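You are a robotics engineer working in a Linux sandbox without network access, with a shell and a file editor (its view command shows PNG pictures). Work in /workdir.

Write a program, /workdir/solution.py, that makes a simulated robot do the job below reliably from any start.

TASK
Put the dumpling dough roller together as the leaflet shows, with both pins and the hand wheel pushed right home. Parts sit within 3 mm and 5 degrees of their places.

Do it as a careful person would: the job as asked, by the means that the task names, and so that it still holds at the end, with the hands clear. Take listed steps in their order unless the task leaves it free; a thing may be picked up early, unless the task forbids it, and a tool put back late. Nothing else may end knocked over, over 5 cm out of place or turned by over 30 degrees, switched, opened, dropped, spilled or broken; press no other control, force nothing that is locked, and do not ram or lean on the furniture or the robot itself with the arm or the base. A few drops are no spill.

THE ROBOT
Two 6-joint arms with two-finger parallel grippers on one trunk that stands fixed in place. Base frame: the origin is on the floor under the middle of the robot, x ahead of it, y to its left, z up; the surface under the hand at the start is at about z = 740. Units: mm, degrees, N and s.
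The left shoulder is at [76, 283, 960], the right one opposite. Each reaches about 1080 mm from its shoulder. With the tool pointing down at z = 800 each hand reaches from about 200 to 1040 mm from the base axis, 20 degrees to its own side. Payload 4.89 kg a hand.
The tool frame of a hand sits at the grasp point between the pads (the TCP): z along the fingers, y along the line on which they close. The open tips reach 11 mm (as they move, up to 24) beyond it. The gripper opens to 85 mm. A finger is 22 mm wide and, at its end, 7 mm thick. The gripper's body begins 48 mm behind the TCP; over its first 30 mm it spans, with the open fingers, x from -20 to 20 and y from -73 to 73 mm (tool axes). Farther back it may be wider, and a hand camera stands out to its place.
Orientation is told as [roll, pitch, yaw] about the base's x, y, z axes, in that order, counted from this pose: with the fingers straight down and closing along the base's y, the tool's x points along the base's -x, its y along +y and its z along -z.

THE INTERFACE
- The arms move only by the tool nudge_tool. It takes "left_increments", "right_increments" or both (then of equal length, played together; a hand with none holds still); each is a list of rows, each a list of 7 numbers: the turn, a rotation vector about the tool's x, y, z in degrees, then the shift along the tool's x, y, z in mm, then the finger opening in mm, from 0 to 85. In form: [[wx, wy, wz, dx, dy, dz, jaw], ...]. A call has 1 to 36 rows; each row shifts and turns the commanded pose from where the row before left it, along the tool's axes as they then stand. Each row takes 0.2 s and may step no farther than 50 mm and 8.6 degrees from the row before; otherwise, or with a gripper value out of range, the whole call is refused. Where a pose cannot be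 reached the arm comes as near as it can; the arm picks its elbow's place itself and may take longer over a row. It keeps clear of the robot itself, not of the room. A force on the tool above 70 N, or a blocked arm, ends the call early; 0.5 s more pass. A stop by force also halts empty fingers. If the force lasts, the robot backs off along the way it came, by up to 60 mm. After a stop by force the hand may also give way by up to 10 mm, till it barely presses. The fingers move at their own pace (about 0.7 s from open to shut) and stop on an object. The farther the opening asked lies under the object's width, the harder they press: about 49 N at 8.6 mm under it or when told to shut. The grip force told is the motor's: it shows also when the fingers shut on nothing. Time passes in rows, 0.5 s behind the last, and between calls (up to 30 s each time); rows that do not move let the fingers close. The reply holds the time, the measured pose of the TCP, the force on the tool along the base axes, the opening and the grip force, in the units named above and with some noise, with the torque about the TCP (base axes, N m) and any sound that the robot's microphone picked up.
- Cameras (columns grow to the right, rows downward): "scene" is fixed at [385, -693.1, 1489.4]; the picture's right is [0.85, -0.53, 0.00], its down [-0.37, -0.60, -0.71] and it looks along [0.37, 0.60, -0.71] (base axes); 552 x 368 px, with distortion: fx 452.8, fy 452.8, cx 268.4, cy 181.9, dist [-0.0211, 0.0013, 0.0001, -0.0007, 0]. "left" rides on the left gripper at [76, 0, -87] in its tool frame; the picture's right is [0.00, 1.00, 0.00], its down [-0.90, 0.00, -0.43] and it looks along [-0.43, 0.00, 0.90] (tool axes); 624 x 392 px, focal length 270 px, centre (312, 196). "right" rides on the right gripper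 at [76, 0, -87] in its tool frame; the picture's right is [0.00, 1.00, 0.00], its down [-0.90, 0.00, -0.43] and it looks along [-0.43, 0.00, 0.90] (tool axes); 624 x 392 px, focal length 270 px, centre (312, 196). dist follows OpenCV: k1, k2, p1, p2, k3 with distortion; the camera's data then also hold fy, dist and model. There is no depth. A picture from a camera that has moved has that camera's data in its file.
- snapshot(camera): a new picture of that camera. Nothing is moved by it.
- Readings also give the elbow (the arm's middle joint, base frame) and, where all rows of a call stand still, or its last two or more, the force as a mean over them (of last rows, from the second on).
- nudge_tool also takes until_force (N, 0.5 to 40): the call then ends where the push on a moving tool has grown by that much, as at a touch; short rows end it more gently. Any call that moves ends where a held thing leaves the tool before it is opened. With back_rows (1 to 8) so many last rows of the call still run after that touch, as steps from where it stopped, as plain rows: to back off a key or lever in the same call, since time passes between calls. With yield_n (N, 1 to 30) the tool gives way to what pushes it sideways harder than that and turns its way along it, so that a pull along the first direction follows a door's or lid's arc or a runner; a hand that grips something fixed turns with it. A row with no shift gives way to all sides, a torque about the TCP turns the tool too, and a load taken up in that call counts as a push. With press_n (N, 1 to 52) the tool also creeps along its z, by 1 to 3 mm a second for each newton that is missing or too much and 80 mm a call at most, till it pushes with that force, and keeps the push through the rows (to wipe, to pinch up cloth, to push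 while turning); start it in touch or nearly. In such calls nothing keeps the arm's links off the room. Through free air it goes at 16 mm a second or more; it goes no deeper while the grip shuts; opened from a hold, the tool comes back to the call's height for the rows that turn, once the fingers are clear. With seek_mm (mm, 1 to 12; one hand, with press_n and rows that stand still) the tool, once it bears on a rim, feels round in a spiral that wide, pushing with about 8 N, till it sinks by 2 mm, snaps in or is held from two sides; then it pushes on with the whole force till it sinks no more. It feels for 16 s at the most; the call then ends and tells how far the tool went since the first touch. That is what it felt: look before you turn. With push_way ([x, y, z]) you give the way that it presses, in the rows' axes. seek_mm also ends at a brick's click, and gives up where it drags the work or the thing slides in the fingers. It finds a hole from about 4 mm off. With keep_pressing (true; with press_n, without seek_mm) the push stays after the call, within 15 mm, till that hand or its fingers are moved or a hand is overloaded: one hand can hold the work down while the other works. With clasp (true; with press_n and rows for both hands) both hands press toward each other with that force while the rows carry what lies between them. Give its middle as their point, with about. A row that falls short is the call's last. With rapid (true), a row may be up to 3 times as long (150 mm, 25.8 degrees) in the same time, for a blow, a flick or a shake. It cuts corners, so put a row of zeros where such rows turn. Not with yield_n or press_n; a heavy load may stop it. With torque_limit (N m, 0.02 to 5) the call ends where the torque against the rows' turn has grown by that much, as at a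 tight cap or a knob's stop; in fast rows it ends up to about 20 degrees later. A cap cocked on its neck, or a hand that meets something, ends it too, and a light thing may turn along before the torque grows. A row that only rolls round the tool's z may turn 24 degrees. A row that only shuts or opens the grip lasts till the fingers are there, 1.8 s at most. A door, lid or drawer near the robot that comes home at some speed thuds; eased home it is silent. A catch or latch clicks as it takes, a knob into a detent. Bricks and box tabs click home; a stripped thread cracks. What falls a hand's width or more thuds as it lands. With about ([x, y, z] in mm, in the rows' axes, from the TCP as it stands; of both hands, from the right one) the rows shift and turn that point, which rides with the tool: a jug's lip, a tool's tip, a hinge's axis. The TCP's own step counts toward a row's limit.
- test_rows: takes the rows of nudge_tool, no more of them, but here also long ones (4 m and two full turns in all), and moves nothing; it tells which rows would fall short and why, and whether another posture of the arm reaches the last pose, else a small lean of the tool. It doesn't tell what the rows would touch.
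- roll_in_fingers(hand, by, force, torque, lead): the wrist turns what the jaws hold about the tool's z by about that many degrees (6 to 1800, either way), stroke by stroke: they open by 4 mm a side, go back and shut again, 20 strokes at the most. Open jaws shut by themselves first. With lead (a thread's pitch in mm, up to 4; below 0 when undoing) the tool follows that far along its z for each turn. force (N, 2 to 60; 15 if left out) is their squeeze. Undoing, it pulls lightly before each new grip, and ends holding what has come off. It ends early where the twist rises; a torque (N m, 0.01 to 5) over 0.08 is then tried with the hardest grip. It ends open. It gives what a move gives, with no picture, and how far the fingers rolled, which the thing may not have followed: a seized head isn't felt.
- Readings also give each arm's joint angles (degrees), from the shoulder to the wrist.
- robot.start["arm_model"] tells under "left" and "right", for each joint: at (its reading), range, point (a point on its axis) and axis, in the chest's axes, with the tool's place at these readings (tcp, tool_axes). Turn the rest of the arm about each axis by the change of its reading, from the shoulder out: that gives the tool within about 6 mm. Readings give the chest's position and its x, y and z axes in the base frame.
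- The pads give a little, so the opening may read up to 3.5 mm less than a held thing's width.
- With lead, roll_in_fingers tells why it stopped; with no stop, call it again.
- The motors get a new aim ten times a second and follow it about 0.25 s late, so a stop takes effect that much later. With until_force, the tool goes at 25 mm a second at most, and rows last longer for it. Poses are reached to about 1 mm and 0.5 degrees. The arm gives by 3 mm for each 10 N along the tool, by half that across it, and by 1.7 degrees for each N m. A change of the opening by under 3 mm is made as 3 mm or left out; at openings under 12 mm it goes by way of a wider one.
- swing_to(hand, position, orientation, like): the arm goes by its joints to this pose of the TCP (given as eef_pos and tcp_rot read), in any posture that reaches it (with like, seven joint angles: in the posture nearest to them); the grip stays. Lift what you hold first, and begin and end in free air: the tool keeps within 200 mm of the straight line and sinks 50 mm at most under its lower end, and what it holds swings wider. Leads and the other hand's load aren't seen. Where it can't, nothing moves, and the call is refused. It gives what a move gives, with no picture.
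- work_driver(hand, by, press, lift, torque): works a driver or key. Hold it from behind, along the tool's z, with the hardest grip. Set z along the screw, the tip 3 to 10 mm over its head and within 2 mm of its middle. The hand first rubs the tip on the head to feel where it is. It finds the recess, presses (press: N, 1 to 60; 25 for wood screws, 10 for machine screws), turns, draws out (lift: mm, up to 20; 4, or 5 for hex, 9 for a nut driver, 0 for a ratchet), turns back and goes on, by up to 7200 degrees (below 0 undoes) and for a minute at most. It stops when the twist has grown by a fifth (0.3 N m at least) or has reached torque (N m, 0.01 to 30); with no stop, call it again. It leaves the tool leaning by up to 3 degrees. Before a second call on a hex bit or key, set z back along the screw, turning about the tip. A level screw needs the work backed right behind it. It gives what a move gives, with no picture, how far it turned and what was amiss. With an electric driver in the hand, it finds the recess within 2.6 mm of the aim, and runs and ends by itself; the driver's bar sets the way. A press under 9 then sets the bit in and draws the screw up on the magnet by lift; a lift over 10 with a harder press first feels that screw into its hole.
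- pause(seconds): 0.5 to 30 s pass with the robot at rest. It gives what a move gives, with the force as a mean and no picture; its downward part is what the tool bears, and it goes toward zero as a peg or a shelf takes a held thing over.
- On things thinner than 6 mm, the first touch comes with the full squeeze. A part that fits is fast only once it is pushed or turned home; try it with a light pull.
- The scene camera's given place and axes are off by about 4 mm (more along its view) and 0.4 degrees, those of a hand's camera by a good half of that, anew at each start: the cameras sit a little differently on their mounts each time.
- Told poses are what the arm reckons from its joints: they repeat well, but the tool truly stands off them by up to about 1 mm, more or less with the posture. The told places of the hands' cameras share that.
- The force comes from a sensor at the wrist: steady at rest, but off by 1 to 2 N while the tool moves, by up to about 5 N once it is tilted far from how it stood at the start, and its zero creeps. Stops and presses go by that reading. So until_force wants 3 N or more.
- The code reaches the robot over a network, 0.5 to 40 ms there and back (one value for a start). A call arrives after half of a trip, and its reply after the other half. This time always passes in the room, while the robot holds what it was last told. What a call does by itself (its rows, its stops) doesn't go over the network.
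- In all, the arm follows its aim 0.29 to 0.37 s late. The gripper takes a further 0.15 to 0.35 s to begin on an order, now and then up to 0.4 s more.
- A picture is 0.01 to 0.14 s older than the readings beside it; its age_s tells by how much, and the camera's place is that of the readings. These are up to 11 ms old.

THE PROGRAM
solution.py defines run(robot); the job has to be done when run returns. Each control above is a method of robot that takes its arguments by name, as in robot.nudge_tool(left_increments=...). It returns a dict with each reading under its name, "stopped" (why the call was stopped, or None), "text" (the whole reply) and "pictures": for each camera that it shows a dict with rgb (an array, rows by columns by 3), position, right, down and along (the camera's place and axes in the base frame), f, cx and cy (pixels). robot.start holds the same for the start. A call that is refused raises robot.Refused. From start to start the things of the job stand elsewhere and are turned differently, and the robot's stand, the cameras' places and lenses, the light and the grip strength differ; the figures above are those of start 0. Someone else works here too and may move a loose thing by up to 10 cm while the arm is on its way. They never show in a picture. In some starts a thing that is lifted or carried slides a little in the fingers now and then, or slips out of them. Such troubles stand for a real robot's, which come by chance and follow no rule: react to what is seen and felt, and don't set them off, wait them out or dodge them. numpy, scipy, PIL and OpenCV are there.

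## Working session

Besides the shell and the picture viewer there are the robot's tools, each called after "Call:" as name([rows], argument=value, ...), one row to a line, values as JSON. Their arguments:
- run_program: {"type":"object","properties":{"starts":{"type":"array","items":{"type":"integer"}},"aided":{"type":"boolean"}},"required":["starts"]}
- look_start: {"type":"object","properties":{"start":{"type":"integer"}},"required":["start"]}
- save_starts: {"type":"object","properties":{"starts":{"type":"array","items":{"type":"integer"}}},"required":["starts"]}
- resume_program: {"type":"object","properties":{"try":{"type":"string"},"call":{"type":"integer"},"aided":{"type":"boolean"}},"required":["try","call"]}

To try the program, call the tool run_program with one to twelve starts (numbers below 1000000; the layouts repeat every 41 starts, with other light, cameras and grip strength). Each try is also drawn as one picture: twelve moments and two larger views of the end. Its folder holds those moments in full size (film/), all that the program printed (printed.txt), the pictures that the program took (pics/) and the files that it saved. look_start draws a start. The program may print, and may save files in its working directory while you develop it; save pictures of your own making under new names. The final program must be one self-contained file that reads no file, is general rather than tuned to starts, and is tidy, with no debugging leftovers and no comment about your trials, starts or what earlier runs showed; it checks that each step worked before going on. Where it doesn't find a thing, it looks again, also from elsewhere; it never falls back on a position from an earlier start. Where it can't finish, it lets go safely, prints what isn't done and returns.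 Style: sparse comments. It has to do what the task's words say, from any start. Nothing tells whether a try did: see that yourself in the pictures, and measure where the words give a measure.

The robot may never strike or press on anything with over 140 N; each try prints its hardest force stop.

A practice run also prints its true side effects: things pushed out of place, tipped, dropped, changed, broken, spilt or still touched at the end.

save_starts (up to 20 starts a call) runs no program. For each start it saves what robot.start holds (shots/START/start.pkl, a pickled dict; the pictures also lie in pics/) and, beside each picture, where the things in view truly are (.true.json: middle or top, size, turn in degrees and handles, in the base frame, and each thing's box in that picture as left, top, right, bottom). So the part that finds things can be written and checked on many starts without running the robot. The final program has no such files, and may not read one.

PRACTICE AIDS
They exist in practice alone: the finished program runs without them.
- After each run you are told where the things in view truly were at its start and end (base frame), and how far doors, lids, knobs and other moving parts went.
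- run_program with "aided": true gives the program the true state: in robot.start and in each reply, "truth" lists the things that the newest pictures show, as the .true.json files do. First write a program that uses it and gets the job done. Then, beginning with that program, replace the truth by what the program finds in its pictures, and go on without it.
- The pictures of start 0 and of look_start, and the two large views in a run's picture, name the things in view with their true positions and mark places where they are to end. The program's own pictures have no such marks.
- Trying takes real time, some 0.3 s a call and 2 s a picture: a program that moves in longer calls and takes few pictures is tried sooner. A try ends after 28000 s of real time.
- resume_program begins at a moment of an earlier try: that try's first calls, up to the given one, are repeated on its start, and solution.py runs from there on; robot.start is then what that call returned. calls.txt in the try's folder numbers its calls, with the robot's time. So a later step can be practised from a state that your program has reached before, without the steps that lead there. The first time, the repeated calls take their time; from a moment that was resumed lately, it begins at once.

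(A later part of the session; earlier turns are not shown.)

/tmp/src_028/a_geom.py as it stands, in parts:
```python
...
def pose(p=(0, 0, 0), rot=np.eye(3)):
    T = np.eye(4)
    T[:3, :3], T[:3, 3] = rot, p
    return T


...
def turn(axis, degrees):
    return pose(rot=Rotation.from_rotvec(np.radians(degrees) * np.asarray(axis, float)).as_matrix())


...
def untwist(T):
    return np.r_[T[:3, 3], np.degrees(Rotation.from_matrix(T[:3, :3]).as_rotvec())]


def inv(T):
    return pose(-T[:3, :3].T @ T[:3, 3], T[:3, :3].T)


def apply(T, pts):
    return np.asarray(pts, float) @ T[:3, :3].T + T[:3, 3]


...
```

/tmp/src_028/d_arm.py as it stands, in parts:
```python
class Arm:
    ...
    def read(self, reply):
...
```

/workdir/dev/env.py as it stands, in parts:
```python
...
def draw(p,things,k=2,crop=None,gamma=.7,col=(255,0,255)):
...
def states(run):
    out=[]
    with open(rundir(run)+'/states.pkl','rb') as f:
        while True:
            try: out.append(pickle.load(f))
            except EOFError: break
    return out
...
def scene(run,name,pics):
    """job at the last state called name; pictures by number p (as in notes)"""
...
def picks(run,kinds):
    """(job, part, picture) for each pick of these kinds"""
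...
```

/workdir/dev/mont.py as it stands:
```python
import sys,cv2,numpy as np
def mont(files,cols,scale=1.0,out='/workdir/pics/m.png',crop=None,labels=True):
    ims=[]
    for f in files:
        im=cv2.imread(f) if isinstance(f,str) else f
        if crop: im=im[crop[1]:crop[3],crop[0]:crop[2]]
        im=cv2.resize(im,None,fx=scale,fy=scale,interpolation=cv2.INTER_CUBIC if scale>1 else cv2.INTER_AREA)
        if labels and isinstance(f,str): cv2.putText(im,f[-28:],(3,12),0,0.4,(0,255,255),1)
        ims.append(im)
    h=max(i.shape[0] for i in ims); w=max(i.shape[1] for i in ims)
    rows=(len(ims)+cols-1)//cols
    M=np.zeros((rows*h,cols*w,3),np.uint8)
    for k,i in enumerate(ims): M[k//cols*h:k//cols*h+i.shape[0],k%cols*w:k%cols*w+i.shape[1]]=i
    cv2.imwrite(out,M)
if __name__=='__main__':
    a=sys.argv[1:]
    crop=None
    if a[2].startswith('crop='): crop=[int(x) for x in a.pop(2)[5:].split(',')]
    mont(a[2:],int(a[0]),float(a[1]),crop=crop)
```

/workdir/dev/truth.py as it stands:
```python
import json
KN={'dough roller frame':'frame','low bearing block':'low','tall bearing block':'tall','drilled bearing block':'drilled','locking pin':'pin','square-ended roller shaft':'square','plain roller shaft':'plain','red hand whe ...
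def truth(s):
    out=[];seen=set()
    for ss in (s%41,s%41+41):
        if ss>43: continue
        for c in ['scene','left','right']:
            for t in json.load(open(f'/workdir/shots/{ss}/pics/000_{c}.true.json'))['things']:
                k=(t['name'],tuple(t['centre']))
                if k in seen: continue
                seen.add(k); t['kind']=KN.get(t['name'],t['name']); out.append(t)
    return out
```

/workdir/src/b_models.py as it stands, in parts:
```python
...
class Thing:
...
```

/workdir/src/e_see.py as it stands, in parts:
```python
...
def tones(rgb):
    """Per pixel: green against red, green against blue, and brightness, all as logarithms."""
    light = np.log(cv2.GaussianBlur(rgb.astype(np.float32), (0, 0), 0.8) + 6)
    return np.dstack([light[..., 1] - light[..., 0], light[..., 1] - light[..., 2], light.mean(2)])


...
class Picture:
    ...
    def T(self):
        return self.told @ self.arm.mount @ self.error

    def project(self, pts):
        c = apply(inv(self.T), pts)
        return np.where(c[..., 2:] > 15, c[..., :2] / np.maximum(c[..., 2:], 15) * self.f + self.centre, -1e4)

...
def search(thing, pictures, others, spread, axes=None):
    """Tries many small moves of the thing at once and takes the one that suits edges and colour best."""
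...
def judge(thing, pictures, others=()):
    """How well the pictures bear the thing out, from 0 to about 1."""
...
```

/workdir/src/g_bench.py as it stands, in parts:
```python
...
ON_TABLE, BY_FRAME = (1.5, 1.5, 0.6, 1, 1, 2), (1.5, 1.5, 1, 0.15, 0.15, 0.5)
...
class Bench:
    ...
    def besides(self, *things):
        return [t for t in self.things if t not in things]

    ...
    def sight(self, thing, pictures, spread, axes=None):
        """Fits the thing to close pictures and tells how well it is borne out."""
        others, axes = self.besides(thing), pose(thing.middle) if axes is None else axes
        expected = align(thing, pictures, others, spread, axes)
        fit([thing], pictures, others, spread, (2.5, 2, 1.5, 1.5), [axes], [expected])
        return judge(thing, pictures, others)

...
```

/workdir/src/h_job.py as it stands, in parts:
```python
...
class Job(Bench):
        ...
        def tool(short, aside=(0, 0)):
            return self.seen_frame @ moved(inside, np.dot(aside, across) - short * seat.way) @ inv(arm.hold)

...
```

```bash
cd /workdir; sed -n 258,275p src/e_see.py; ls runs/032_start32 | head; awk '/shaft/{f=1} f' runs/032_start32/notes.txt | cut -c1-260 | head -70; echo ======; awk '/shaft/{f=1} f' runs/032_start8/notes.txt | grep -v "^.\{0,12\}  in [0-9-]" | cut -c1-260 | head -60
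```

```text
    return (2 * (ramp(strength, 3, 12) * square).max(1) - 1).sum()


def align(thing, pictures, others, spread, axes):
    """Searches round a thing's pose, and round the wheel for its handle; gives the pose that is then to be expected."""
    expected = thing.T
    search(thing, pictures, others, np.array(spread), axes)
    if thing.kind == "wheel":
        roll = max(range(-45, 46, 3), key=lambda a: judge(Thing("wheel", thing.T @ turn(X, a)), pictures, others) - 0.001 * abs(a))
        thing.T, expected = thing.T @ turn(X, roll), expected @ turn(X, roll)
    return expected


# ---------------------------------------------------------------- searching

BLOCKS = ("low", "tall", "drilled")
UPRIGHT, FLIPPED, ON_SIDE, ON_END = np.eye(4), turn(X, 180), turn(Y, 90), turn(X, 90)
RESTS = {"low": [UPRIGHT, FLIPPED, ON_SIDE, ON_END], "drilled": [UPRIGHT, FLIPPED, ON_SIDE, ON_END],
calls.txt
film
film.png
log.pkl
notes.txt
pics
printed.txt
solution.py
states.pkl
c387 p94 t788   shaft [0.4 0.0 71.2 -0.2 0.0 0.0] 0.69@-1 0.69@2 0.66@8 0.57@24 0.48@35 0.46@43 0.51@58 0.59@70 0.64@80 0.68@87
c387 p94 t788 hand wheel 6.42 r1 r11 l11 l0 right short None at [779.9 -393.3 806.8] G [1.5 0.0 52.8 127.3 -127.3 0.0]
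c391 p95 t797   pick 0.91 0.81 [-0.1 0.6 -0.1 -3.1 0.1 0.0]
c395 p95 t804   lifted 0.10 [0.5 0.3 -2.5]
c395 p95 t804  hand wheel 6.42 r2 r11 l11 l0 right short None
c399 p96 t814   in hand 0.80 [-6.4 0.3 0.0 6.0] 0.78 [-6.3 0.3 0.0 6.0] 0.74 [0.7 -0.2 0.0 -1.2]
c401 p96 t817   laid [0.2 0.5 1.2 -0.1 0.1 0.0] [0.2 0.0 -1.1]
c404 p97 t821   lies [2.7 -1.4 2.5 0.2 1.2 1.7]
c404 p97 t821 hand wheel 1.37 l12 l0 left short 8 at [516.6 -75.4 801.7] G [1.5 0.0 59.8 127.3 -127.3 0.0]
c410 p98 t835   pick 0.80 0.81 [-1.3 -0.2 0.0 0.8 0.5 -0.2]
c414 p98 t841   lifted 0.10 [1.1 -0.4 -3.1]
c414 p98 t841  hand wheel 1.00 l13 l0 left short 8
c418 p98 t862   posted [-144.9 251.0 77.6] [0.3 -1.0 0.0]
c420 p100 t862   in hand 0.84 [12.2 1.9 0.0 -7.8]
c420 p100 t862   SLID [12.2 0.0 1.9 0.0 -7.8 0.0]
c420 p100 t862  hand wheel 6.45 l0 l13 l11 l0 left short None
c425 p101 t879   in hand 0.77 [-2.9 -0.0 -0.0 -0.1] 0.73 [-2.3 -2.1 -0.1 -0.1] 0.70 [9.1 0.5 -0.0 -8.6]
c427 p101 t882   laid [-0.0 0.3 0.7 0.0 0.2 0.2] [0.6 -1.4 -2.1]
c430 p102 t886   lies [0.4 2.7 -0.1 4.8 -0.2 -0.9]
c430 p102 t886 hand wheel 1.37 l12 l0 left short 8 at [521.1 -77.5 799.5] G [1.5 0.0 59.8 127.3 -127.3 0.0]
c433 p103 t889   pick 0.93 0.81 [0.1 0.3 -0.3 -11.7 0.1 0.1]
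c433 p103 t889 hand wheel 1.38 l13 l0 left short 8 at [521.2 -77.9 799.2] G [1.5 0.0 59.8 127.3 -127.3 0.0]
c436 p104 t892   pick 0.90 0.81 [0.1 -0.0 -0.3 11.9 -0.1 -0.1]
c436 p104 t892 hand wheel 1.37 l12 l0 left short 8 at [521.1 -77.8 798.9] G [1.5 0.0 59.8 127.3 -127.3 0.0]
c439 p105 t895   pick 0.93 0.81 [-0.0 0.4 -0.3 -11.8 0.1 0.0]
c439 p105 t895 hand wheel 1.38 l13 l0 left short 8 at [521.4 -78.2 798.6] G [1.5 0.0 59.8 127.3 -127.3 0.0]
c442 p106 t898   pick 0.90 0.81 [-0.1 -0.4 -0.3 11.8 -0.1 -0.1]
c442 p106 t898 hand wheel 1.37 l12 l0 left short 8 at [521.3 -77.7 798.3] G [1.5 0.0 59.8 127.3 -127.3 0.0]
c445 p107 t900   pick 0.93 0.81 [0.3 0.4 -0.1 -11.8 0.1 0.0]
c445 p107 t900 hand wheel 1.38 l13 l0 left short 8 at [521.2 -78.2 798.2] G [1.5 0.0 59.8 127.3 -127.3 0.0]
c448 p108 t903   pick 0.90 0.81 [-0.1 -0.3 -0.3 11.7 -0.1 -0.0]
c448 p108 t903 hand wheel 1.37 l12 l0 left short 8 at [521.2 -77.9 798.0] G [1.5 0.0 59.8 127.3 -127.3 0.0]
c451 p109 t906   pick 0.93 0.81 [0.1 0.4 -0.0 -11.6 0.1 0.0]
c451 p109 t906 hand wheel 1.38 l13 l0 left short 8 at [521.3 -78.3 797.9] G [1.5 0.0 59.8 127.3 -127.3 0.0]
c454 p110 t909   pick 0.90 0.81 [0.0 -0.5 -0.2 11.7 -0.2 -0.1]
c454 p110 t909 hand wheel 1.37 l12 l0 left short 8 at [521.1 -77.9 797.8] G [1.5 0.0 59.8 127.3 -127.3 0.0]
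c457 p111 t912   pick 0.94 0.81 [-0.2 0.5 -0.0 -11.7 0.2 0.1]
c457 p111 t912 hand wheel 1.38 l13 l0 left short 8 at [521.5 -78.3 797.8] G [1.5 0.0 59.8 127.3 -127.3 0.0]
c460 p112 t915   pick 0.91 0.81 [0.0 -0.5 -0.1 11.8 -0.1 -0.0]
c460 p112 t915 hand wheel 1.37 l12 l0 left short 8 at [521.2 -77.8 797.8] G [1.5 0.0 59.8 127.3 -127.3 0.0]
c463 p113 t917   pick 0.94 0.81 [0.0 0.5 0.0 -12.1 0.1 0.0]
c463 p113 t917 hand wheel 1.38 l13 l0 left short 8 at [521.4 -78.3 797.9] G [1.5 0.0 59.8 127.3 -127.3 0.0]
c466 p114 t920   pick 0.89 0.81 [0.1 -0.5 -0.2 11.9 -0.1 -0.1]
c466 p114 t920 hand wheel 1.37 l12 l0 left short 8 at [521.1 -77.9 797.7] G [1.5 0.0 59.8 127.3 -127.3 0.0]
c469 p115 t923   pick 0.93 0.81 [-0.1 0.7 -0.1 -11.6 0.1 0.1]
c469 p115 t923 hand wheel 1.38 l13 l0 left short 8 at [521.5 -78.4 797.7] G [1.5 0.0 59.8 127.3 -127.3 0.0]
c472 p116 t926   pick 0.91 0.81 [-0.1 -0.6 -0.1 11.8 -0.1 -0.0]
c472 p116 t926 hand wheel 1.37 l12 l0 left short 8 at [521.3 -77.9 797.7] G [1.5 0.0 59.8 127.3 -127.3 0.0]
c475 p117 t929   pick 0.94 0.81 [-0.1 0.3 -0.0 -11.8 0.1 0.0]
c475 p117 t929 hand wheel 1.38 l13 l0 left short 8 at [521.6 -78.1 797.7] G [1.5 0.0 59.8 127.3 -127.3 0.0]
c478 p118 t932   pick 0.90 0.81 [-0.0 -0.3 -0.1 11.5 -0.1 -0.1]
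c478 p118 t932 hand wheel 1.37 l12 l0 left short 8 at [521.4 -77.8 797.7] G [1.5 0.0 59.8 127.3 -127.3 0.0]
c481 p119 t934   pick 0.95 0.81 [0.1 0.5 0.1 -12.1 0.1 0.0]
c481 p119 t934 hand wheel 1.39 l13 l0 left short 8 at [521.5 -78.3 797.7] G [1.5 0.0 59.8 127.3 -127.3 0.0]
c484 p120 t937   pick 0.89 0.81 [-0.1 -0.6 -0.2 12.1 -0.2 -0.1]
c484 p120 t937 hand wheel 1.37 l12 l0 left short 8 at [521.3 -77.7 797.6] G [1.5 0.0 59.8 127.3 -127.3 0.0]
c487 p121 t940   pick 0.95 0.81 [0.1 0.7 -0.0 -11.9 0.1 0.0]
c487 p121 t940 hand wheel 1.38 l13 l0 left short 8 at [521.6 -78.3 797.7] G [1.5 0.0 59.8 127.3 -127.3 0.0]
c490 p122 t943   pick 0.91 0.81 [-0.1 -0.4 -0.0 12.0 -0.2 -0.0]
c490 p122 t943 hand wheel 1.37 l12 l0 left short 8 at [521.4 -77.9 797.7] G [1.5 0.0 59.8 127.3 -127.3 0.0]
c493 p123 t946   pick 0.93 0.81 [-0.0 0.0 0.1 -12.9 0.2 0.0]
c493 p123 t946 hand wheel 1.39 l14 l0 left short 8 at [521.4 -77.9 797.8] G [1.5 0.0 59.8 127.3 -127.3 0.0]
c496 p124 t949   pick 0.90 0.81 [0.1 0.4 0.0 0.6 -0.2 -0.0]
c500 p124 t956   lifted 0.10 [0.3 -0.8 -2.8]
c500 p124 t956  hand wheel 1.00 l13 l0 left short 8
c504 p124 t976   posted [-144.9 251.0 77.6] [0.3 -1.0 -0.0]
c506 p126 t976   in hand 0.85 [12.9 -0.8 -0.0 -12.6]
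c506 p126 t976   SLID [12.9 -0.0 -0.8 -0.0 -12.6 -0.0]
c506 p126 t976  hand wheel 6.50 l0 l17 l11 l0 left short None
c511 p127 t993   in hand 0.79 [0.7 0.0 -0.0 0.0] 0.77 [0.6 0.0 -0.0 0.0] 0.70 [-3.3 0.1 -0.0 4.7]
======
c337 p74 t720   shaft [0.5 0.0 71.2 0.7 0.0 0.0] 0.73@1 0.73@3 0.73@5 0.62@22 0.53@36 0.52@48 0.55@56 0.62@68 0.71@84 0.72@87
c337 p74 t720 hand wheel 1.30 r1 r1 right short 8 at [729.7 -393.5 805.9] G [1.5 0.0 59.8 127.3 -127.3 0.0]
c341 p75 t727   pick 0.91 0.75 [-0.4 0.5 -0.2 -5.8 -0.1 0.0]
c345 p75 t733   lifted 0.00 [-0.2 -0.3 -1.9]
c345 p75 t733  hand wheel 1.00 r5 r1 right short 8
c349 p75 t748   posted [-279.9 -75.0 77.6] [-0.7 0.7 0.0]
c351 p77 t748   in hand 0.85 [0.1 -0.5 0.0 -0.9]
c353 p77 t751   in 22.96 8 [0.6 0.2 -1.5] [23.0 -0.6 0.4 -0.1 -0.1 0.0]
c356 p79 t752   in hand 0.86 [-3.7 0.2 0.0 3.4] 0.75 [0.4 0.0 0.1 1.0] 0.75 [-2.8 -0.1 0.2 3.0] 0.75 [-2.8 -0.1 0.2 3.0]
c359 p81 t758   in hand 0.83 [-0.1 0.2 0.0 -0.1] 0.75 [5.3 0.3 0.2 -4.5] 0.75 [2.4 -0.4 0.1 -1.5] 0.75 [2.6 -0.3 0.1 -1.6]
c361 p81 t764   in 23.11 8 [0.9 0.4 -1.4] [23.1 -0.0 0.2 0.0 -0.0 0.0]
c364 p83 t765   in hand 0.83 [-0.5 0.3 0.1 0.3] 0.73 [5.4 0.2 0.4 -4.4] 0.73 [1.8 -0.2 0.4 -1.0] 0.73 [1.3 0.3 0.4 -0.8]
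c366 p83 t772   in 21.56 8 [1.1 0.1 -3.0] [21.6 1.2 -0.3 0.3 0.0 0.0]
c369 p85 t773   in hand 0.84 [4.7 -0.0 0.1 -3.9] 0.74 [1.9 -0.4 0.4 -1.1] 0.75 [2.0 -0.2 0.4 -1.2] 0.74 [5.3 -0.3 0.4 -4.2]
c372 p87 t778   in hand 0.86 [-4.1 0.1 0.1 3.8] 0.76 [-2.8 -0.3 0.3 3.1] 0.76 [-3.2 -0.3 0.3 3.3] 0.75 [-2.6 -0.0 0.3 2.9]
c375 p89 t784   in hand 0.84 [-0.1 0.1 0.0 0.0] 0.75 [2.9 -0.4 0.2 -1.7] 0.75 [5.5 0.3 0.2 -4.6] 0.76 [5.3 0.3 0.2 -4.4]
c377 p89 t790   in 23.39 8 [1.3 0.2 -1.1] [23.4 -0.8 -0.3 -0.2 0.1 -0.1]
c380 p91 t791   in hand 0.84 [-0.1 0.1 0.1 -0.0] 0.74 [1.9 -0.3 0.4 -1.1] 0.75 [5.1 0.3 0.4 -4.4] 0.74 [5.6 -0.0 0.4 -4.6]
c382 p91 t797   in 23.83 8 [1.2 -0.5 -1.3] [23.8 0.6 1.2 0.3 -0.3 -0.1]
c385 p93 t798   in hand 0.83 [3.2 -0.0 0.1 -3.2] 0.73 [-2.1 -0.6 0.3 2.4] 0.73 [7.0 -0.3 0.3 -5.3] 0.76 [4.4 -0.6 0.3 -3.3]
c388 p95 t804   in hand 0.84 [-3.5 -0.0 0.1 3.5] 0.73 [1.9 -0.4 0.3 -0.9] 0.74 [1.2 -0.2 0.3 -0.5] 0.73 [1.9 -0.4 0.3 -0.9]
c391 p97 t810   in hand 0.84 [1.6 -0.1 0.0 -1.1] 0.74 [2.5 -0.4 0.2 -1.6] 0.74 [3.4 -0.3 0.2 -2.1] 0.75 [5.9 -0.1 0.2 -4.6]
c393 p97 t817   in 21.23 8 [2.4 0.3 -0.6] [21.2 1.2 -0.0 0.1 -0.6 -0.0]
c396 p99 t818   in hand 0.84 [-0.6 0.0 0.1 0.5] 0.75 [4.2 -0.1 0.3 -3.5] 0.73 [4.4 0.1 0.3 -3.8] 0.73 [4.0 0.4 0.3 -3.5]
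c398 p99 t825   in 23.14 8 [1.5 0.6 -1.4] [23.1 -1.2 -0.6 0.1 0.3 -0.1]
c399 p99 t827 TROUBLE the hand wheel does not go in
c399 p99 t827   backing out left
c426 p107 t876 survey leaflet 0.77 frame 0.71 yellow 0.86 green 0.92 wheel 0.75 drilled 0.90 drilled 0.92 low 0.75 low 0.56 tall 0.63 tall 0.59 tray 0.72 plain 0.57 square 0.57 pin 0.40 pin 0.65 []
c428 p107 t882   posted [33.6 -58.3 251.1] [0.7 -0.7 -0.0]
c431 p108 t887   posted [91.9 91.9 225.2] [0.0 0.0 1.0]
c432 p109 t887   shaft [-2.0 0.0 71.2 -0.3 0.0 0.0] 0.70@1 0.70@5 0.70@7 0.64@20 0.60@32 0.61@40 0.66@58 0.68@75 0.70@86 0.70@89
c432 p109 t887  hand wheel 6.05 r3 r2 right short 11
c438 p109 t912   posted [-279.9 -75.0 77.6] [-0.7 0.7 0.0]
c440 p111 t912   in hand 0.84 [-0.1 -0.1 0.0 0.1]
c443 p113 t914   in hand 0.84 [-0.0 -0.1 0.0 0.0]
c445 p113 t916   in 23.94 11 [1.1 -0.2 -1.2] [23.9 1.2 -0.0 0.3 -0.4 -0.4]
c448 p115 t918   in hand 0.83 [-0.4 0.1 0.0 0.2] 0.73 [1.3 0.2 0.2 -0.8] 0.73 [0.9 0.1 0.2 -0.5] 0.70 [7.4 0.7 0.2 -5.7]
c450 p115 t924   in 26.14 11 [2.0 -0.3 -1.4] [26.1 -1.1 -0.4 -0.3 0.0 0.0]
c453 p117 t925   in hand 0.84 [-0.0 -0.0 0.1 -0.0] 0.73 [0.8 -0.1 0.3 -0.5] 0.72 [4.3 0.1 0.3 -3.7] 0.73 [1.0 -0.0 0.3 -0.6]
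c455 p117 t932   in 23.78 11 [2.3 -0.1 -1.6] [23.8 1.0 -0.4 0.2 -0.1 0.1]
c458 p119 t933   in hand 0.83 [4.9 0.7 0.1 -4.2] 0.73 [0.8 0.2 0.3 -0.5] 0.73 [2.0 0.4 0.3 -1.2] 0.72 [4.5 0.5 0.3 -3.9]
c461 p121 t939   in hand 0.84 [-4.6 -0.3 0.1 4.2] 0.74 [-4.2 -0.2 0.3 3.9] 0.74 [-3.9 -0.3 0.3 3.7] 0.74 [-3.9 -0.3 0.3 3.7]
c464 p123 t944   in hand 0.84 [-0.0 -0.1 0.1 -0.1] 0.73 [1.3 0.0 0.2 -0.9] 0.73 [4.4 0.2 0.2 -4.0] 0.73 [1.3 0.0 0.2 -1.0]
c466 p123 t951   in 26.14 11 [1.7 0.5 -1.5] [26.1 -0.8 -0.2 -0.0 0.1 -0.0]
c469 p125 t952   in hand 0.83 [-0.4 0.2 0.1 0.1] 0.73 [4.0 0.4 0.3 -3.7] 0.73 [0.4 0.3 0.4 -0.4] 0.73 [0.8 0.2 0.4 -0.6]
c471 p125 t959   in 25.96 11 [0.8 -0.2 -1.2] [26.0 -0.1 -0.0 -0.3 -0.2 -0.0]
c474 p127 t960   in hand 0.84 [5.2 0.5 0.1 -4.3] 0.74 [2.4 0.3 0.3 -1.4] 0.73 [1.6 0.1 0.3 -0.9] 0.74 [2.3 0.3 0.3 -1.3]
c477 p129 t966   in hand 0.85 [-4.5 -0.1 0.1 4.1] 0.73 [-1.2 -0.4 0.3 1.0] 0.74 [-4.3 -0.2 0.3 4.0] 0.76 [-2.2 0.1 0.3 2.2]
c480 p131 t972   in hand 0.84 [-0.2 -0.1 0.0 0.1] 0.74 [0.6 -0.1 0.2 -0.4] 0.74 [1.1 -0.0 0.2 -0.7] 0.74 [2.4 0.1 0.2 -1.5]
c482 p131 t979   in 24.10 11 [2.2 2.6 -2.0] [24.1 0.9 -0.2 0.4 0.0 -0.1]
c485 p133 t980   in hand 0.83 [-0.4 0.1 0.1 0.2] 0.73 [4.8 0.4 0.2 -4.2] 0.73 [1.4 0.1 0.2 -1.0] 0.73 [1.2 0.0 0.2 -0.8]
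c487 p133 t987   in 26.30 11 [2.1 -0.3 -1.6] [26.3 -1.4 0.5 -0.5 -0.1 -0.2]
c488 p133 t988 TROUBLE the hand wheel does not go in
c516 p141 t1037 survey leaflet 0.77 frame 0.71 yellow 0.86 green 0.92 wheel 0.75 drilled 0.90 drilled 0.92 low 0.75 low 0.56 tall 0.63 tall 0.59 tray 0.72 plain 0.57 square 0.57 pin 0.40 pin 0.65 []
c518 p141 t1045   posted [33.6 -58.3 251.1] [0.7 -0.7 -0.0]
c521 p142 t1050   posted [91.9 91.9 225.2] [0.0 0.0 1.0]
c522 p143 t1050   shaft [-2.0 0.0 71.2 0.6 0.0 0.0] 0.69@1 0.68@5 0.68@7 0.69@14 0.59@32 0.59@40 0.65@58 0.68@69 0.69@85 0.68@89
c522 p143 t1050  hand wheel 9.45 r2 r11 r11 r1 right short None
c527 p144 t1066   in hand 0.84 [0.0 -0.0 0.1 -0.0] 0.81 [0.4 -0.2 0.1 -0.0] 0.72 [-3.5 -0.3 0.1 3.4]
c529 p144 t1069   laid [-0.5 0.3 0.2 0.1 0.3 -0.1] [0.5 -0.8 -1.1]
```

```bash
cd /workdir; cat dev/env.py; cat dev/resume.py; cat dev/one.py
```

```text
import os; os.environ['OMP_NUM_THREADS']=os.environ['OPENBLAS_NUM_THREADS']='1'
import sys,glob,pickle,time,json
sys.path.insert(0,'/workdir/dev')
for _f in sorted(glob.glob('/workdir/src/*.py')): exec(compile(open(_f).read(),_f,'exec'))
from mont import mont
from truth import truth,KN
np.set_printoptions(precision=2,suppress=True,linewidth=170)
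def rundir(run): return sorted(glob.glob(f'/workdir/runs/{run}'))[-1]
def loadlog(run):
    d=rundir(run); out=[]
    with open(d+'/log.pkl','rb') as f:
        while True:
            try: out.append(pickle.load(f))
            except EOFError: break
    files=[f for f in sorted(glob.glob(d+'/pics/*.png'),key=lambda f:int(f.split('/')[-1].split('_')[0])) if '/000_' not in f]
    files=files[len(files)-sum(len(r['pictures']) for n,k,r in out[1:]):]
    for n,kw,rep in out:
        for c,p in rep['pictures'].items():
            p['file']=f'{d}/pics/000_{c}.png' if n=='start' else files.pop(0)
    return out
def withrgb(p): return dict(p,rgb=cv2.imread(p['file'])[...,::-1].copy())
class Fake:
    def __init__(s,start): s.start=dict(start,pictures={c:withrgb(start['pictures'][c]) if c in start['pictures'] and os.path.exists(start['pictures'][c]['file']) else dict(rgb=np.zeros((240,8,3),np.uint8)) for c in HANDS})
def loadpics(run,first=0,last=None,arms=None):
    L=loadlog(run); arms=arms or {h:Arm(Fake(L[0][2]),h) for h in HANDS}; P=[]; k=0
    for n,kw,rep in L[1:]:
        if n=='snapshot':
            (h,p),=rep['pictures'].items()
            if k>=first and (last is None or k<last): P.append(Picture(withrgb(p),arms[h])); P[-1].file=p['file']; P[-1].eef=arms[h].pose
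            k+=1
        elif 'left_width' in rep:
            for a in arms.values(): a.read(rep)
    return arms,P
def draw(p,things,k=2,crop=None,gamma=.7,col=(255,0,255)):
    im=cv2.resize((255*(cv2.imread(p.file)/255.)**gamma).astype(np.uint8),None,fx=k,fy=k,interpolation=cv2.INTER_CUBIC)
    for t in things:
        s=p.edges(t,[o for o in things if o is not t])
        if s is None: continue
        for u,n in zip(s[1],s[2]):
            d=n[::-1]*(1,-1)*.6
            cv2.line(im,tuple(((u-d+.5)*k*8-4).astype(int)),tuple(((u+d+.5)*k*8-4).astype(int)),col,1,cv2.LINE_AA,3)
    return im if crop is None else im[int(crop[1]*k):int(crop[3]*k),int(crop[0]*k):int(crop[2]*k)]
PAL={'table':(60,110,60),'board':(130,70,70),'brass':(0,200,255),'wood':(30,80,150),'red':(0,0,255),'green':(0,255,0),'pale':(255,255,255),'dark':(200,0,200)}
def classes(p): return (np.clip(sum(p.maps[c][...,None]/255.*np.array(v) for c,v in PAL.items()),0,255)*(.3+.7*(p.clear>0))[...,None]).astype(np.uint8)
def world(s):
    arms,P=loadpics(f'012_start{s}'); P=P[1:9]+P[10:]
    th,m,er,top=pickle.load(open(f'/workdir/dev/world{s}.pkl','rb'))
    for h in HANDS: arms[h].mount=m[h]
    for p,e in zip(P,er): p.error=e
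    return arms,P,[Thing(*t) for t in th],top
def around(P,T,at,n=3,w=60):
    probe=Thing('low',pose(at)); out=[]
    for p in best_views(probe,P,[],n):
        u=np.clip(p.project(np.array(at,float)),w,(624-w,392-w)).astype(int); c=(u[0]-w,u[1]-w,u[0]+w,u[1]+w)
        out.append(draw(p,T,3,c))
    return out
def states(run):
    out=[]
    with open(rundir(run)+'/states.pkl','rb') as f:
        while True:
            try: out.append(pickle.load(f))
            except EOFError: break
    return out
def revive(st,start):
    job=Job.__new__(Job); job.things=[]; job.top=st['top']; job.seats=seats(); job.tours=1; job.failed=[]; job.seen_frame=None; job.arms=[Arm(start,h) for h in HANDS]
    for d in st['things']: t=Thing(d['kind'],d['T']); vars(t).update(d); job.things.append(t)
    for a,d in zip(job.arms,st['arms']): vars(a).update(d); a.load=None if d['load'] is None else job.things[d['load']]; a.grip=d.get('grip') and Move(**{k:v for k,v in dict(d['grip'],arm=a).items() if k!='then'})
    for s,i in zip(job.seats,st['seats']): s.part=None if i is None else job.things[i]
    return job
def note(*a): str(a[0]).strip()=='TEXT' or print(*[untwist(v).round(1) if isinstance(v,np.ndarray) and v.shape==(4,4) else round(v,2) if isinstance(v,float) else v for v in a])
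def scene(run,name,pics):
    """job at the last state called name; pictures by number p (as in notes)"""
    L=loadlog(run); S=states(run); st=S[name] if isinstance(name,int) else [s for s in S if s['name'].startswith(name)][-1]; job=revive(st,Fake(L[0][2])); P={}; k=0
    for n,kw,rep in L[1:]:
        if n=='snapshot':
            k+=1; (h,p),=rep['pictures'].items()
            if k in pics: P[k]=Picture(withrgb(p),job.arms[HANDS.index(h)]); P[k].file=p['file']; P[k].truth=rep.get('truth'); P[k].told_eef=P[k].arm.told
        elif 'left_width' in rep:
            for a in job.arms: a.read(rep)
    return job,[P[k] for k in pics]
def picks(run,kinds):
    """(job, part, picture) for each pick of these kinds"""
    import re
    d=rundir(run); lines=open(d+'/notes.txt').read().split('\n'); S=states(run); L=loadlog(run); out=[]
    snaps=[i for i,(n,kw,rep) in enumerate(L) if n=='snapshot']
    for a,b in zip(lines,lines[1:]):
        m=re.search(r'^c(\d+) .* at \[([^\]]*)\]',a); n=re.search(r' p(\d+) t\d+   pick ([-\d.]+)',b)
        if not(m and n) or float(n[2])<.5: continue
        st=[s for s in S if s['call']==int(m[1])][-1]; job=revive(st,Fake(L[0][2])); at=np.array(m[2].split(),float)
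        part=min(job.things,key=lambda t:np.linalg.norm(t.T[:3,3]-at))
        if part.kind not in kinds: continue
        i=snaps[int(n[1])-1]
        rep=[r for _,_,r in L[:i] if 'left_width' in r][-1]
        for arm in job.arms: arm.read(rep)
        (h,p),=L[i][2]['pictures'].items(); P=Picture(withrgb(p),job.arms[HANDS.index(h)]); P.file=p['file']; P.n=int(n[1])
        out.append((job,part,P))
    return out
def drops(run):
    """for each survey after a DROPPED/LEFT: (job before, part kind, pictures, truth list)"""
    import re
    d=rundir(run); lines=open(d+'/notes.txt').read().split('\n'); S=states(run); L=loadlog(run); out=[]
    snaps=[i for i,(n,kw,rep) in enumerate(L) if n=='snapshot']
    for i,l in enumerate(lines):
        if 'DROPPED' in l or 'left the tool' in l:
            c,p0=int(l.split()[0][1:]),int(l.split()[1][1:]); nxt=[x for x in lines[i:] if ' survey ' in x]
            if not nxt: continue
            p1=int(nxt[0].split()[1][1:]); si=max(k for k,s in enumerate(S) if s['call']<c)
            out.append((si,list(range(p0+1,p1+1)),l))
    return out
def refind(run,si,pp):
    job,P=scene(run,si,pp); part=[a.load for a in job.arms if a.load][0]; job.things.remove(part)
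    for a in job.arms: a.load=None
    job.tour=lambda: P; known=list(job.things); t=time.time(); job.survey()
    return job,P,part.kind,[t for t in job.things if t not in known],time.time()-t
"""python3 dev/resume.py run state(name|index) [extra.py]: builds a solution that goes on from a kept state"""
exec(open('/workdir/dev/env.py').read())
import base64,subprocess
run,name=sys.argv[1:3]; S=states(run)
st=S[int(name)] if name.lstrip('-').isdigit() else [s for s in S if s['name'].startswith(name)][0]
open('/tmp/resume_main.py','w').write(f'''
_job_init = Job.__init__
def _init(job, robot):
    import pickle, base64
    st = pickle.loads(base64.b64decode({base64.b64encode(pickle.dumps(st))!r}))
    _calls[0] = st['call']
    robot.start = dict(robot.start, pictures={{h: dict(rgb=np.zeros((240, 8, 3), np.uint8)) for h in HANDS}})
    _job_init(job, robot); job.top = st['top']
    for d in st['things']: t = Thing(d['kind'], d['T']); vars(t).update(d); job.things.append(t)
    for a, d in zip(job.arms, st['arms']): vars(a).update(d); a.load = None if d['load'] is None else job.things[d['load']]; a.grip = d.get('grip') and Move(**{{k: v for k, v in dict(d['grip'], arm=a).items() if k != 'then'}})
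    for s, i in zip(job.seats, st['seats']): s.part = None if i is None else job.things[i]
    job.survey = lambda first=[1], s=job.survey: first.pop() if first else s()
Job.__init__ = _init
''')
subprocess.run(['python3','/workdir/dev/build.py','dev','/tmp/resume_main.py']+sys.argv[3:],cwd='/workdir'); print('resume',rundir(run).split('/')[-1],'call',st['call'],st['name'])

_fill = Job.fill
def _one(job, seat):
    _fill(job, seat); raise Trouble("practice ends")
Job.fill = _one
Job.make_room = lambda job: None
```

```bash
cd /workdir; cat > /tmp/w1.py <<'E'
exec(open('/workdir/dev/env.py').read())
out=[]
for run,ns in (('032_start32',(95,98,103,104)),):
    for job,part,P in picks(run,['wheel']):
        if P.n not in ns: continue
        b=part.T; s=job.sight(part,[P],ON_TABLE); print(P.n,s,untwist(inv(b)@part.T),part.parts)
        print([round(judge(Thing('wheel',b@turn(X,a)),[P],job.besides(part)),2) for a in range(-30,31,3)])
        out.append(draw(P,[part],2,(162,60,462,360)))
S=states('032_start32')
k=[i for i,s in enumerate(S) if s['call']==414][-1]
job,P=scene('032_start32',k,[99,100])
arm=[a for a in job.arms if a.load][0]; part=arm.load; part.T=P[0].tool@arm.hold
for p in P: out.append(draw(p,[part],2,(162,60,462,360)))
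mont(out,3)
E
python3 /tmp/w1.py; cat dev/mont.py; grep -n "def grips" -A75 src/f_plan.py
```

```text
95 0.9098224526633621 [-0.06  0.61 -0.12 -3.06  0.12  0.02] [0.86 0.68 0.9  0.24]
[0.72, 0.75, 0.73, 0.72, 0.74, 0.73, 0.79, 0.89, 0.9, 0.93, 0.83, 0.82, 0.79, 0.86, 0.74, 0.72, 0.75, 0.74, 0.72, 0.73, 0.71]
98 0.8004160705299173 [-1.29 -0.2   0.01  0.84  0.51 -0.23] [0.66 0.54 0.87 0.43]
[0.48, 0.48, 0.48, 0.49, 0.49, 0.5, 0.5, 0.51, 0.51, 0.65, 0.69, 0.62, 0.64, 0.62, 0.62, 0.68, 0.54, 0.51, 0.5, 0.5, 0.5]
103 0.9267085605555648 [  0.09   0.31  -0.3  -11.73   0.11   0.08] [0.82 0.7  0.88 0.38]
[0.71, 0.72, 0.71, 0.73, 0.73, 0.91, 0.93, 0.82, 0.86, 0.82, 0.82, 0.91, 0.8, 0.73, 0.73, 0.72, 0.73, 0.7, 0.71, 0.7, 0.7]
104 0.8958838923951036 [ 0.13 -0.05 -0.32 11.89 -0.1  -0.06] [0.81 0.68 0.89 0.3 ]
[0.7, 0.71, 0.7, 0.71, 0.72, 0.72, 0.73, 0.71, 0.73, 0.87, 0.88, 0.81, 0.85, 0.83, 0.9, 0.89, 0.77, 0.73, 0.72, 0.73, 0.72]
import sys,cv2,numpy as np
def mont(files,cols,scale=1.0,out='/workdir/pics/m.png',crop=None,labels=True):
    ims=[]
    for f in files:
        im=cv2.imread(f) if isinstance(f,str) else f
        if crop: im=im[crop[1]:crop[3],crop[0]:crop[2]]
        im=cv2.resize(im,None,fx=scale,fy=scale,interpolation=cv2.INTER_CUBIC if scale>1 else cv2.INTER_AREA)
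        if labels and isinstance(f,str): cv2.putText(im,f[-28:],(3,12),0,0.4,(0,255,255),1)
        ims.append(im)
    h=max(i.shape[0] for i in ims); w=max(i.shape[1] for i in ims)
    rows=(len(ims)+cols-1)//cols
    M=np.zeros((rows*h,cols*w,3),np.uint8)
    for k,i in enumerate(ims): M[k//cols*h:k//cols*h+i.shape[0],k%cols*w:k%cols*w+i.shape[1]]=i
    cv2.imwrite(out,M)
if __name__=='__main__':
    a=sys.argv[1:]
    crop=None
    if a[2].startswith('crop='): crop=[int(x) for x in a.pop(2)[5:].split(',')]
    mont(a[2:],int(a[0]),float(a[1]),crop=crop)
74:def grips(kind):
75-    """Tool poses in the part's axes, with the part's width there and a cost."""
76-    found, half = [], SHAPES[kind].high
77-
78-    def add(tips, closing, approach, width, cost):
79-        for y in (closing, -closing):
80-            found.append((pose(tips - tip_reach(width) * approach, np.c_[np.cross(y, approach), y, approach]), width, cost))
81-
82-    if kind in BLOCKS:
83-        for k, degrees in itertools.product(range(3), range(0, 360, 15)):
84-            closing, approach = np.eye(3)[k], lean(np.eye(3)[k], degrees, np.eye(3)[k - 1])
85-            surface = (half / np.maximum(np.abs(approach), 1e-6)).min()
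86-            for depth, cost in ((17, 0.0), (12, 0.15), (9, 0.6)) if k == 0 else ((surface + 4, 0.3), (surface - 2, 0.8)):
87-                add((depth - surface) * approach, closing, approach, 2 * half[k], cost)
88-    elif kind in ("square", "plain"):
89-        for roll, tilt, x, depth in itertools.product(range(-75, 76, 15), (0, -15, 15, -30, 30), (0, -12, 12, -22, 24), (11, 6)):
90-            approach = lean(X, roll, lean(Y, tilt, -Z))
91-            add(depth * approach + (x - 3) * X, lean(X, roll, Y), approach, 42, (x / 14) ** 2 + (depth < 8))
92-    elif kind == "pin":
93-        spots = (-43, 9, 23.4, 0), (-43, 6, 23.4, 0.2), (-43, 3, 23.4, 1), (-34, 6, 23.4, 1.5), (-14, 4, 8, 4)
94-        for roll, tilt, (y, depth, width, cost) in itertools.product(range(-40, 41, 20), range(-60, 61, 15), spots):
95-            approach = lean(Y, roll, lean(X, tilt, -Z))
96-            add(depth * approach + y * Y, lean(Y, roll, X), approach, width, cost)
97-    elif kind == "tray":
98-        for x, tilt, flip in itertools.product((0, -11, 11, -20, 20), (0, -10, 10), (1, -1)):
99-            add(np.array([x, 0, -3.0 * flip]), Y, lean(Y, tilt, -Z * flip), 57, abs(x) / 20)
100-        for roll, sign in itertools.product(range(30, 151, 15), (1, -1)):
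101-            add(np.zeros(3), Y, lean(Y, sign * roll, -Z), 57, 3)
102-    elif kind == "wheel":
103-        for roll in (*range(-130, 131, 10), -136, 136, -142, 142, -148, 148):
104-            approach = lean(X, roll, -Z)
105-            for radius, cost in ((29, 0), (36, 0.3), (43, 0.8)):
106-                add(1.5 * X - radius * approach, X, approach, 12, cost + 0.2 * (abs(roll) > 145))
107-        for roll, tilt in itertools.product(range(0, 180, 30), (0, -25, 25, -50, 50)):
108-            approach = lean(X, roll, lean(Y, tilt, -X))
109-            add(np.array([39, 0, -43]) + 13 * approach, lean(X, roll, Y), approach, 17, 2.5)
110-        for roll in range(0, 180, 30):
111-            add(-5.7 * X, lean(X, roll, Y), X, 30, 2.5)
112-    else:
113-        for x, tilt in itertools.product((0, -18, 18, -30, 30), range(-75, 76, 15)):
114-            add(np.array([x, 0, 59 - 22 * np.cos(np.radians(tilt))]), Y, lean(Y, tilt, -Z), 4, abs(x) / 40 + abs(tilt) / 100)
115-        for edge, tilt in itertools.product(((50, 0, 30), (-50, 0, 30), (50, 0, -40), (-50, 0, -40), (0, 0, -59)), (0, -30, 30)):
116-            inward = -np.sign(edge[0]) * X if edge[0] else Z
117-            add(edge + 20 * inward, Y, lean(Y, tilt, inward), 4, 1)
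118-        # a plate that lies flat is pinched by a strip, with one finger in the window
119-        low, high = WINDOWS[kind]
120-        for (a, b), x, face, depth in itertools.product(((-59, low), (high, 59)), (0, -22, 22), (1, -1), (2.2, 0.5)):
121-            add(np.array([x, depth * face, (a + b) / 2]), Z, face * Y, b - a, 1 + abs(x) / 20 + 2 * (b > 0) + 3 * (depth < 2))
122-    return [np.array(column) for column in zip(*found)]
123-
124-
125-# ---------------------------------------------------------------- room to move
126-
127-def nearest(shape, T, thing, limit):
128-    """The distance between a shape at T and a thing, or `limit` if it is at least that."""
129-    if np.linalg.norm(apply(T, shape.middle) - thing.middle) > shape.radius + thing.shape.radius + limit:
130-        return limit
131-    across = inv(T) @ thing.T
132-    for a, b, M in ((shape, thing.shape, across), (thing.shape, shape, inv(across))):
133-        pts = apply(M, b.skin)
134-        pts = pts[((pts > a.low - limit) & (pts < a.high + limit)).all(1)]
135-        if len(pts):
136-            limit = min(limit, a.distance(pts).min())
137-    return limit
138-
139-
140-def has_room(shape, T, things, margin):
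141-    return (apply(T, shape.corners)[:, 2].min() > TABLE + margin
142-            and all(nearest(shape, T, t, need) >= need for t in things for need in [margin + 3 * (t.kind == "leaflet")]))
143-
144-
145-def arm_has_room(arm, T, things, margin=12):
146-    if not np.isfinite(arm.chain.strain(T)) or T[1, 3] * arm.side < -340:
147-        return False
148-    q = arm.chain.joints(T)
149-    centres, radii = arm.chain.balls(q)
```

View /workdir/pics/m.png

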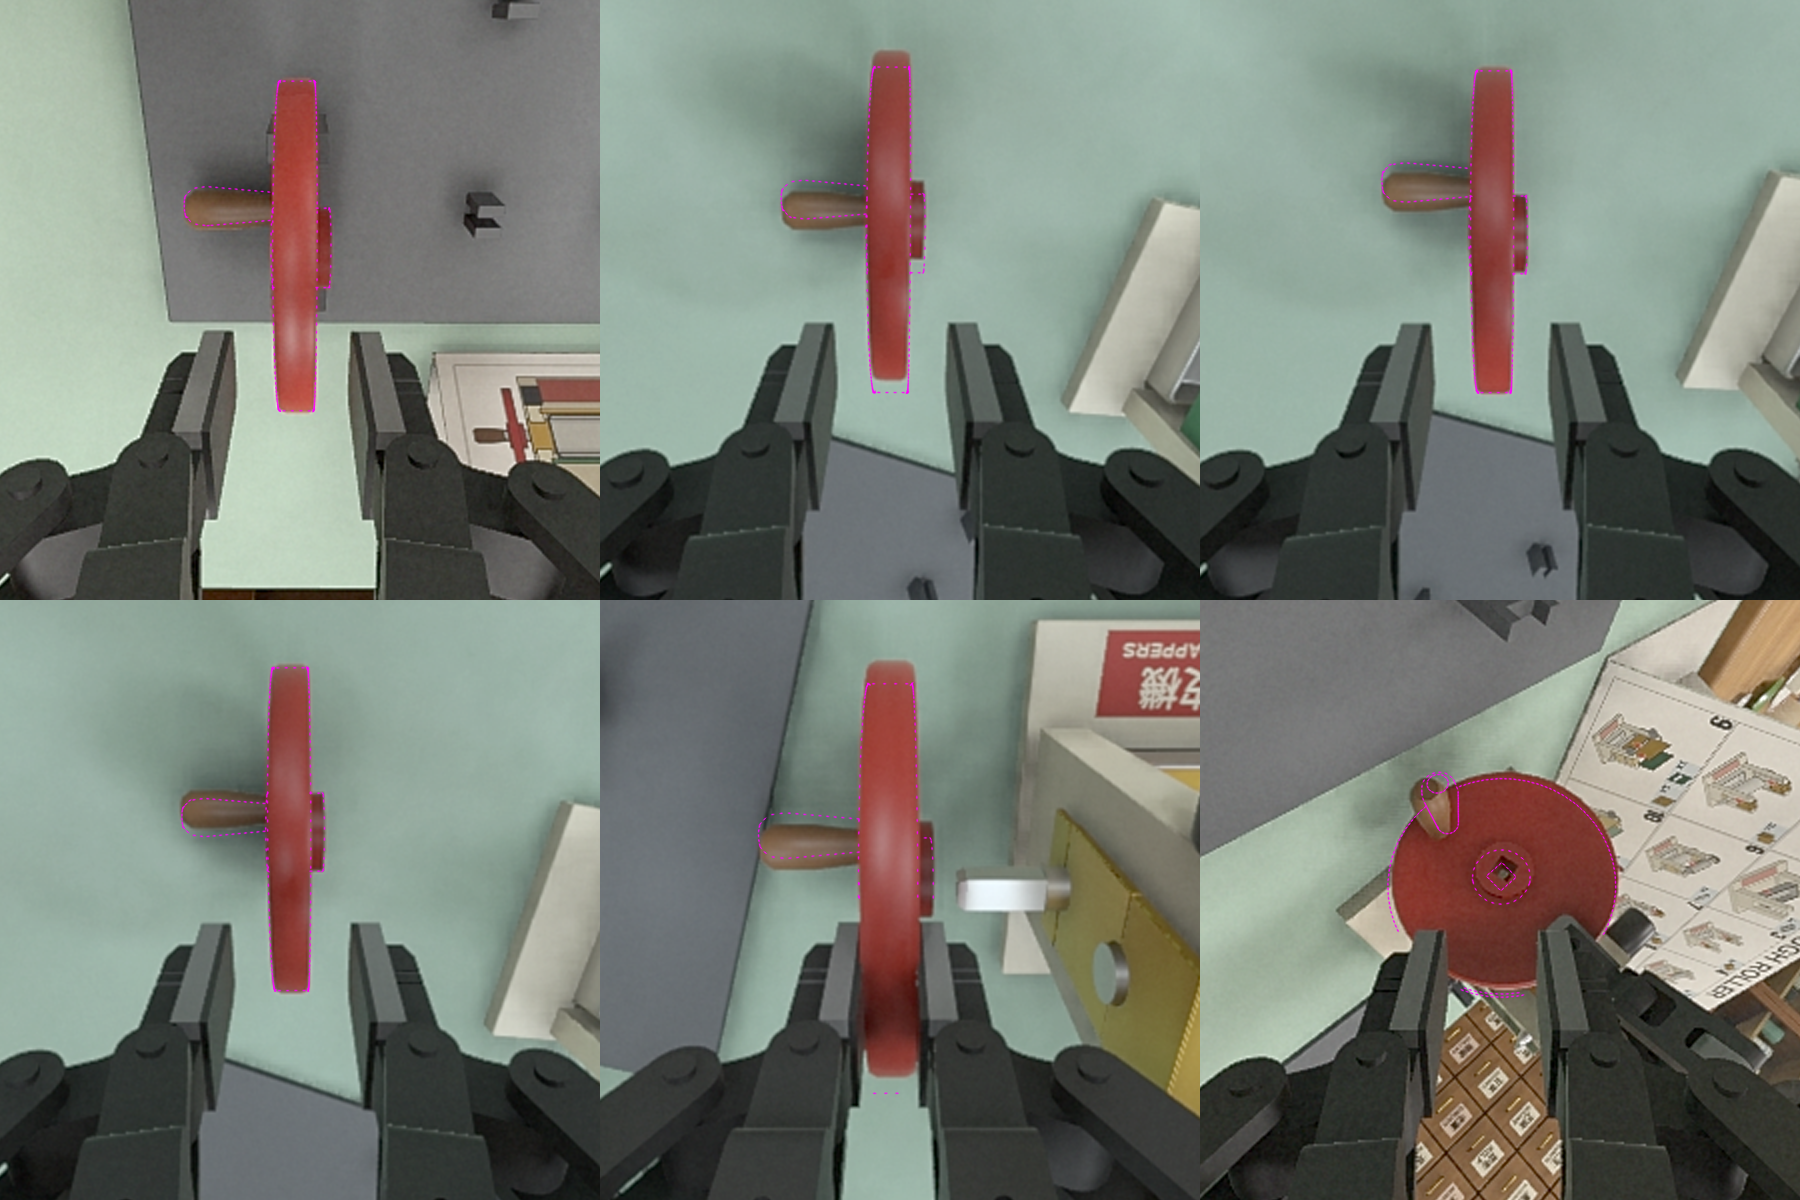

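```bash
cd /workdir; cat > /tmp/w2.py <<'E'
exec(open('/workdir/dev/env.py').read())
out=[]
for run,ns in (('032_start32',(103,)),('032_start8',(75,))):
    for job,part,P in picks(run,['wheel']):
        if P.n not in ns: continue
        b=part.T; search(part,[P],job.besides(part),np.array(ON_TABLE),pose(part.middle))
        R=[]
        for a in range(-18,9,2):
            t=Thing('wheel',part.T@turn(X,a)); judge(t,[P],job.besides(part)); R.append(t.parts)
        print(np.array(R).T)
        u=P.project(apply(part.T,np.array([30,0,-43.]))).astype(int); c=(slice(u[1]-35,u[1]+35),slice(u[0]-45,u[0]+45))
        for im in (cv2.imread(P.file),cv2.cvtColor(P.maps['wood'],8),cv2.cvtColor(P.maps['red'],8),cv2.cvtColor(P.maps['ground'],8)):
            out.append(cv2.resize(im[c],None,fx=3,fy=3))
        t=tones(cv2.imread(P.file)[...,::-1])-P.arm.tone; print(t[u[1]-14:u[1]+15:2,u[0]-5].T)
mont(out,4)
E
python3 /tmp/w2.py
```

```text
[[ 0.74  0.77  0.82  0.83  0.8   0.81  0.88  0.87  0.8   0.79  0.78  0.73  0.72  0.76]
 [ 0.68  0.69  0.69  0.69  0.69  0.69  0.69  0.68  0.69  0.68  0.69  0.68  0.69  0.69]
 [ 0.86  0.86  0.87  0.88  0.88  0.88  0.88  0.88  0.88  0.89  0.89  0.87  0.87  0.86]
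 [-0.03  0.38  0.43  0.38  0.09  0.    0.02 -0.03 -0.04  0.12  0.42  0.41 -0.08 -0.23]]
[[-0.14 -0.38 -0.46 -0.44 -0.41 -0.42 -0.4  -0.4  -0.47 -0.49 -0.27 -0.05 -0.   -0.01 -0.01]
 [ 0.04  0.19  0.25  0.19  0.12  0.12  0.07  0.08  0.18  0.25  0.11  0.01  0.   -0.    0.  ]
 [-0.93 -1.13 -1.05 -0.86 -0.67 -0.68 -0.58 -0.59 -0.84 -0.99 -0.83 -0.64 -0.61 -0.58 -0.51]]
[[ 0.71  0.73  0.76  0.77  0.72  0.71  0.75  0.79  0.8   0.84  0.82  0.76  0.73  0.76]
 [ 0.67  0.67  0.68  0.68  0.67  0.67  0.68  0.68  0.67  0.67  0.68  0.68  0.67  0.68]
 [ 0.9   0.9   0.9   0.89  0.89  0.89  0.89  0.89  0.89  0.89  0.9   0.9   0.9   0.9 ]
 [-0.23 -0.23 -0.23 -0.15  0.35  0.43  0.43  0.39  0.04 -0.06 -0.07 -0.06 -0.    0.24]]
[[-0.16 -0.16 -0.27 -0.44 -0.53 -0.52 -0.45 -0.38 -0.37 -0.4  -0.43 -0.46 -0.33 -0.18 -0.13]
 [-0.13 -0.12  0.    0.17  0.3   0.28  0.18  0.06  0.04  0.07  0.12  0.17  0.04 -0.11 -0.14]
 [-1.42 -1.5  -1.49 -1.4  -1.41 -1.3  -1.1  -0.82 -0.77 -0.85 -0.94 -1.07 -1.   -1.02 -1.01]]
```

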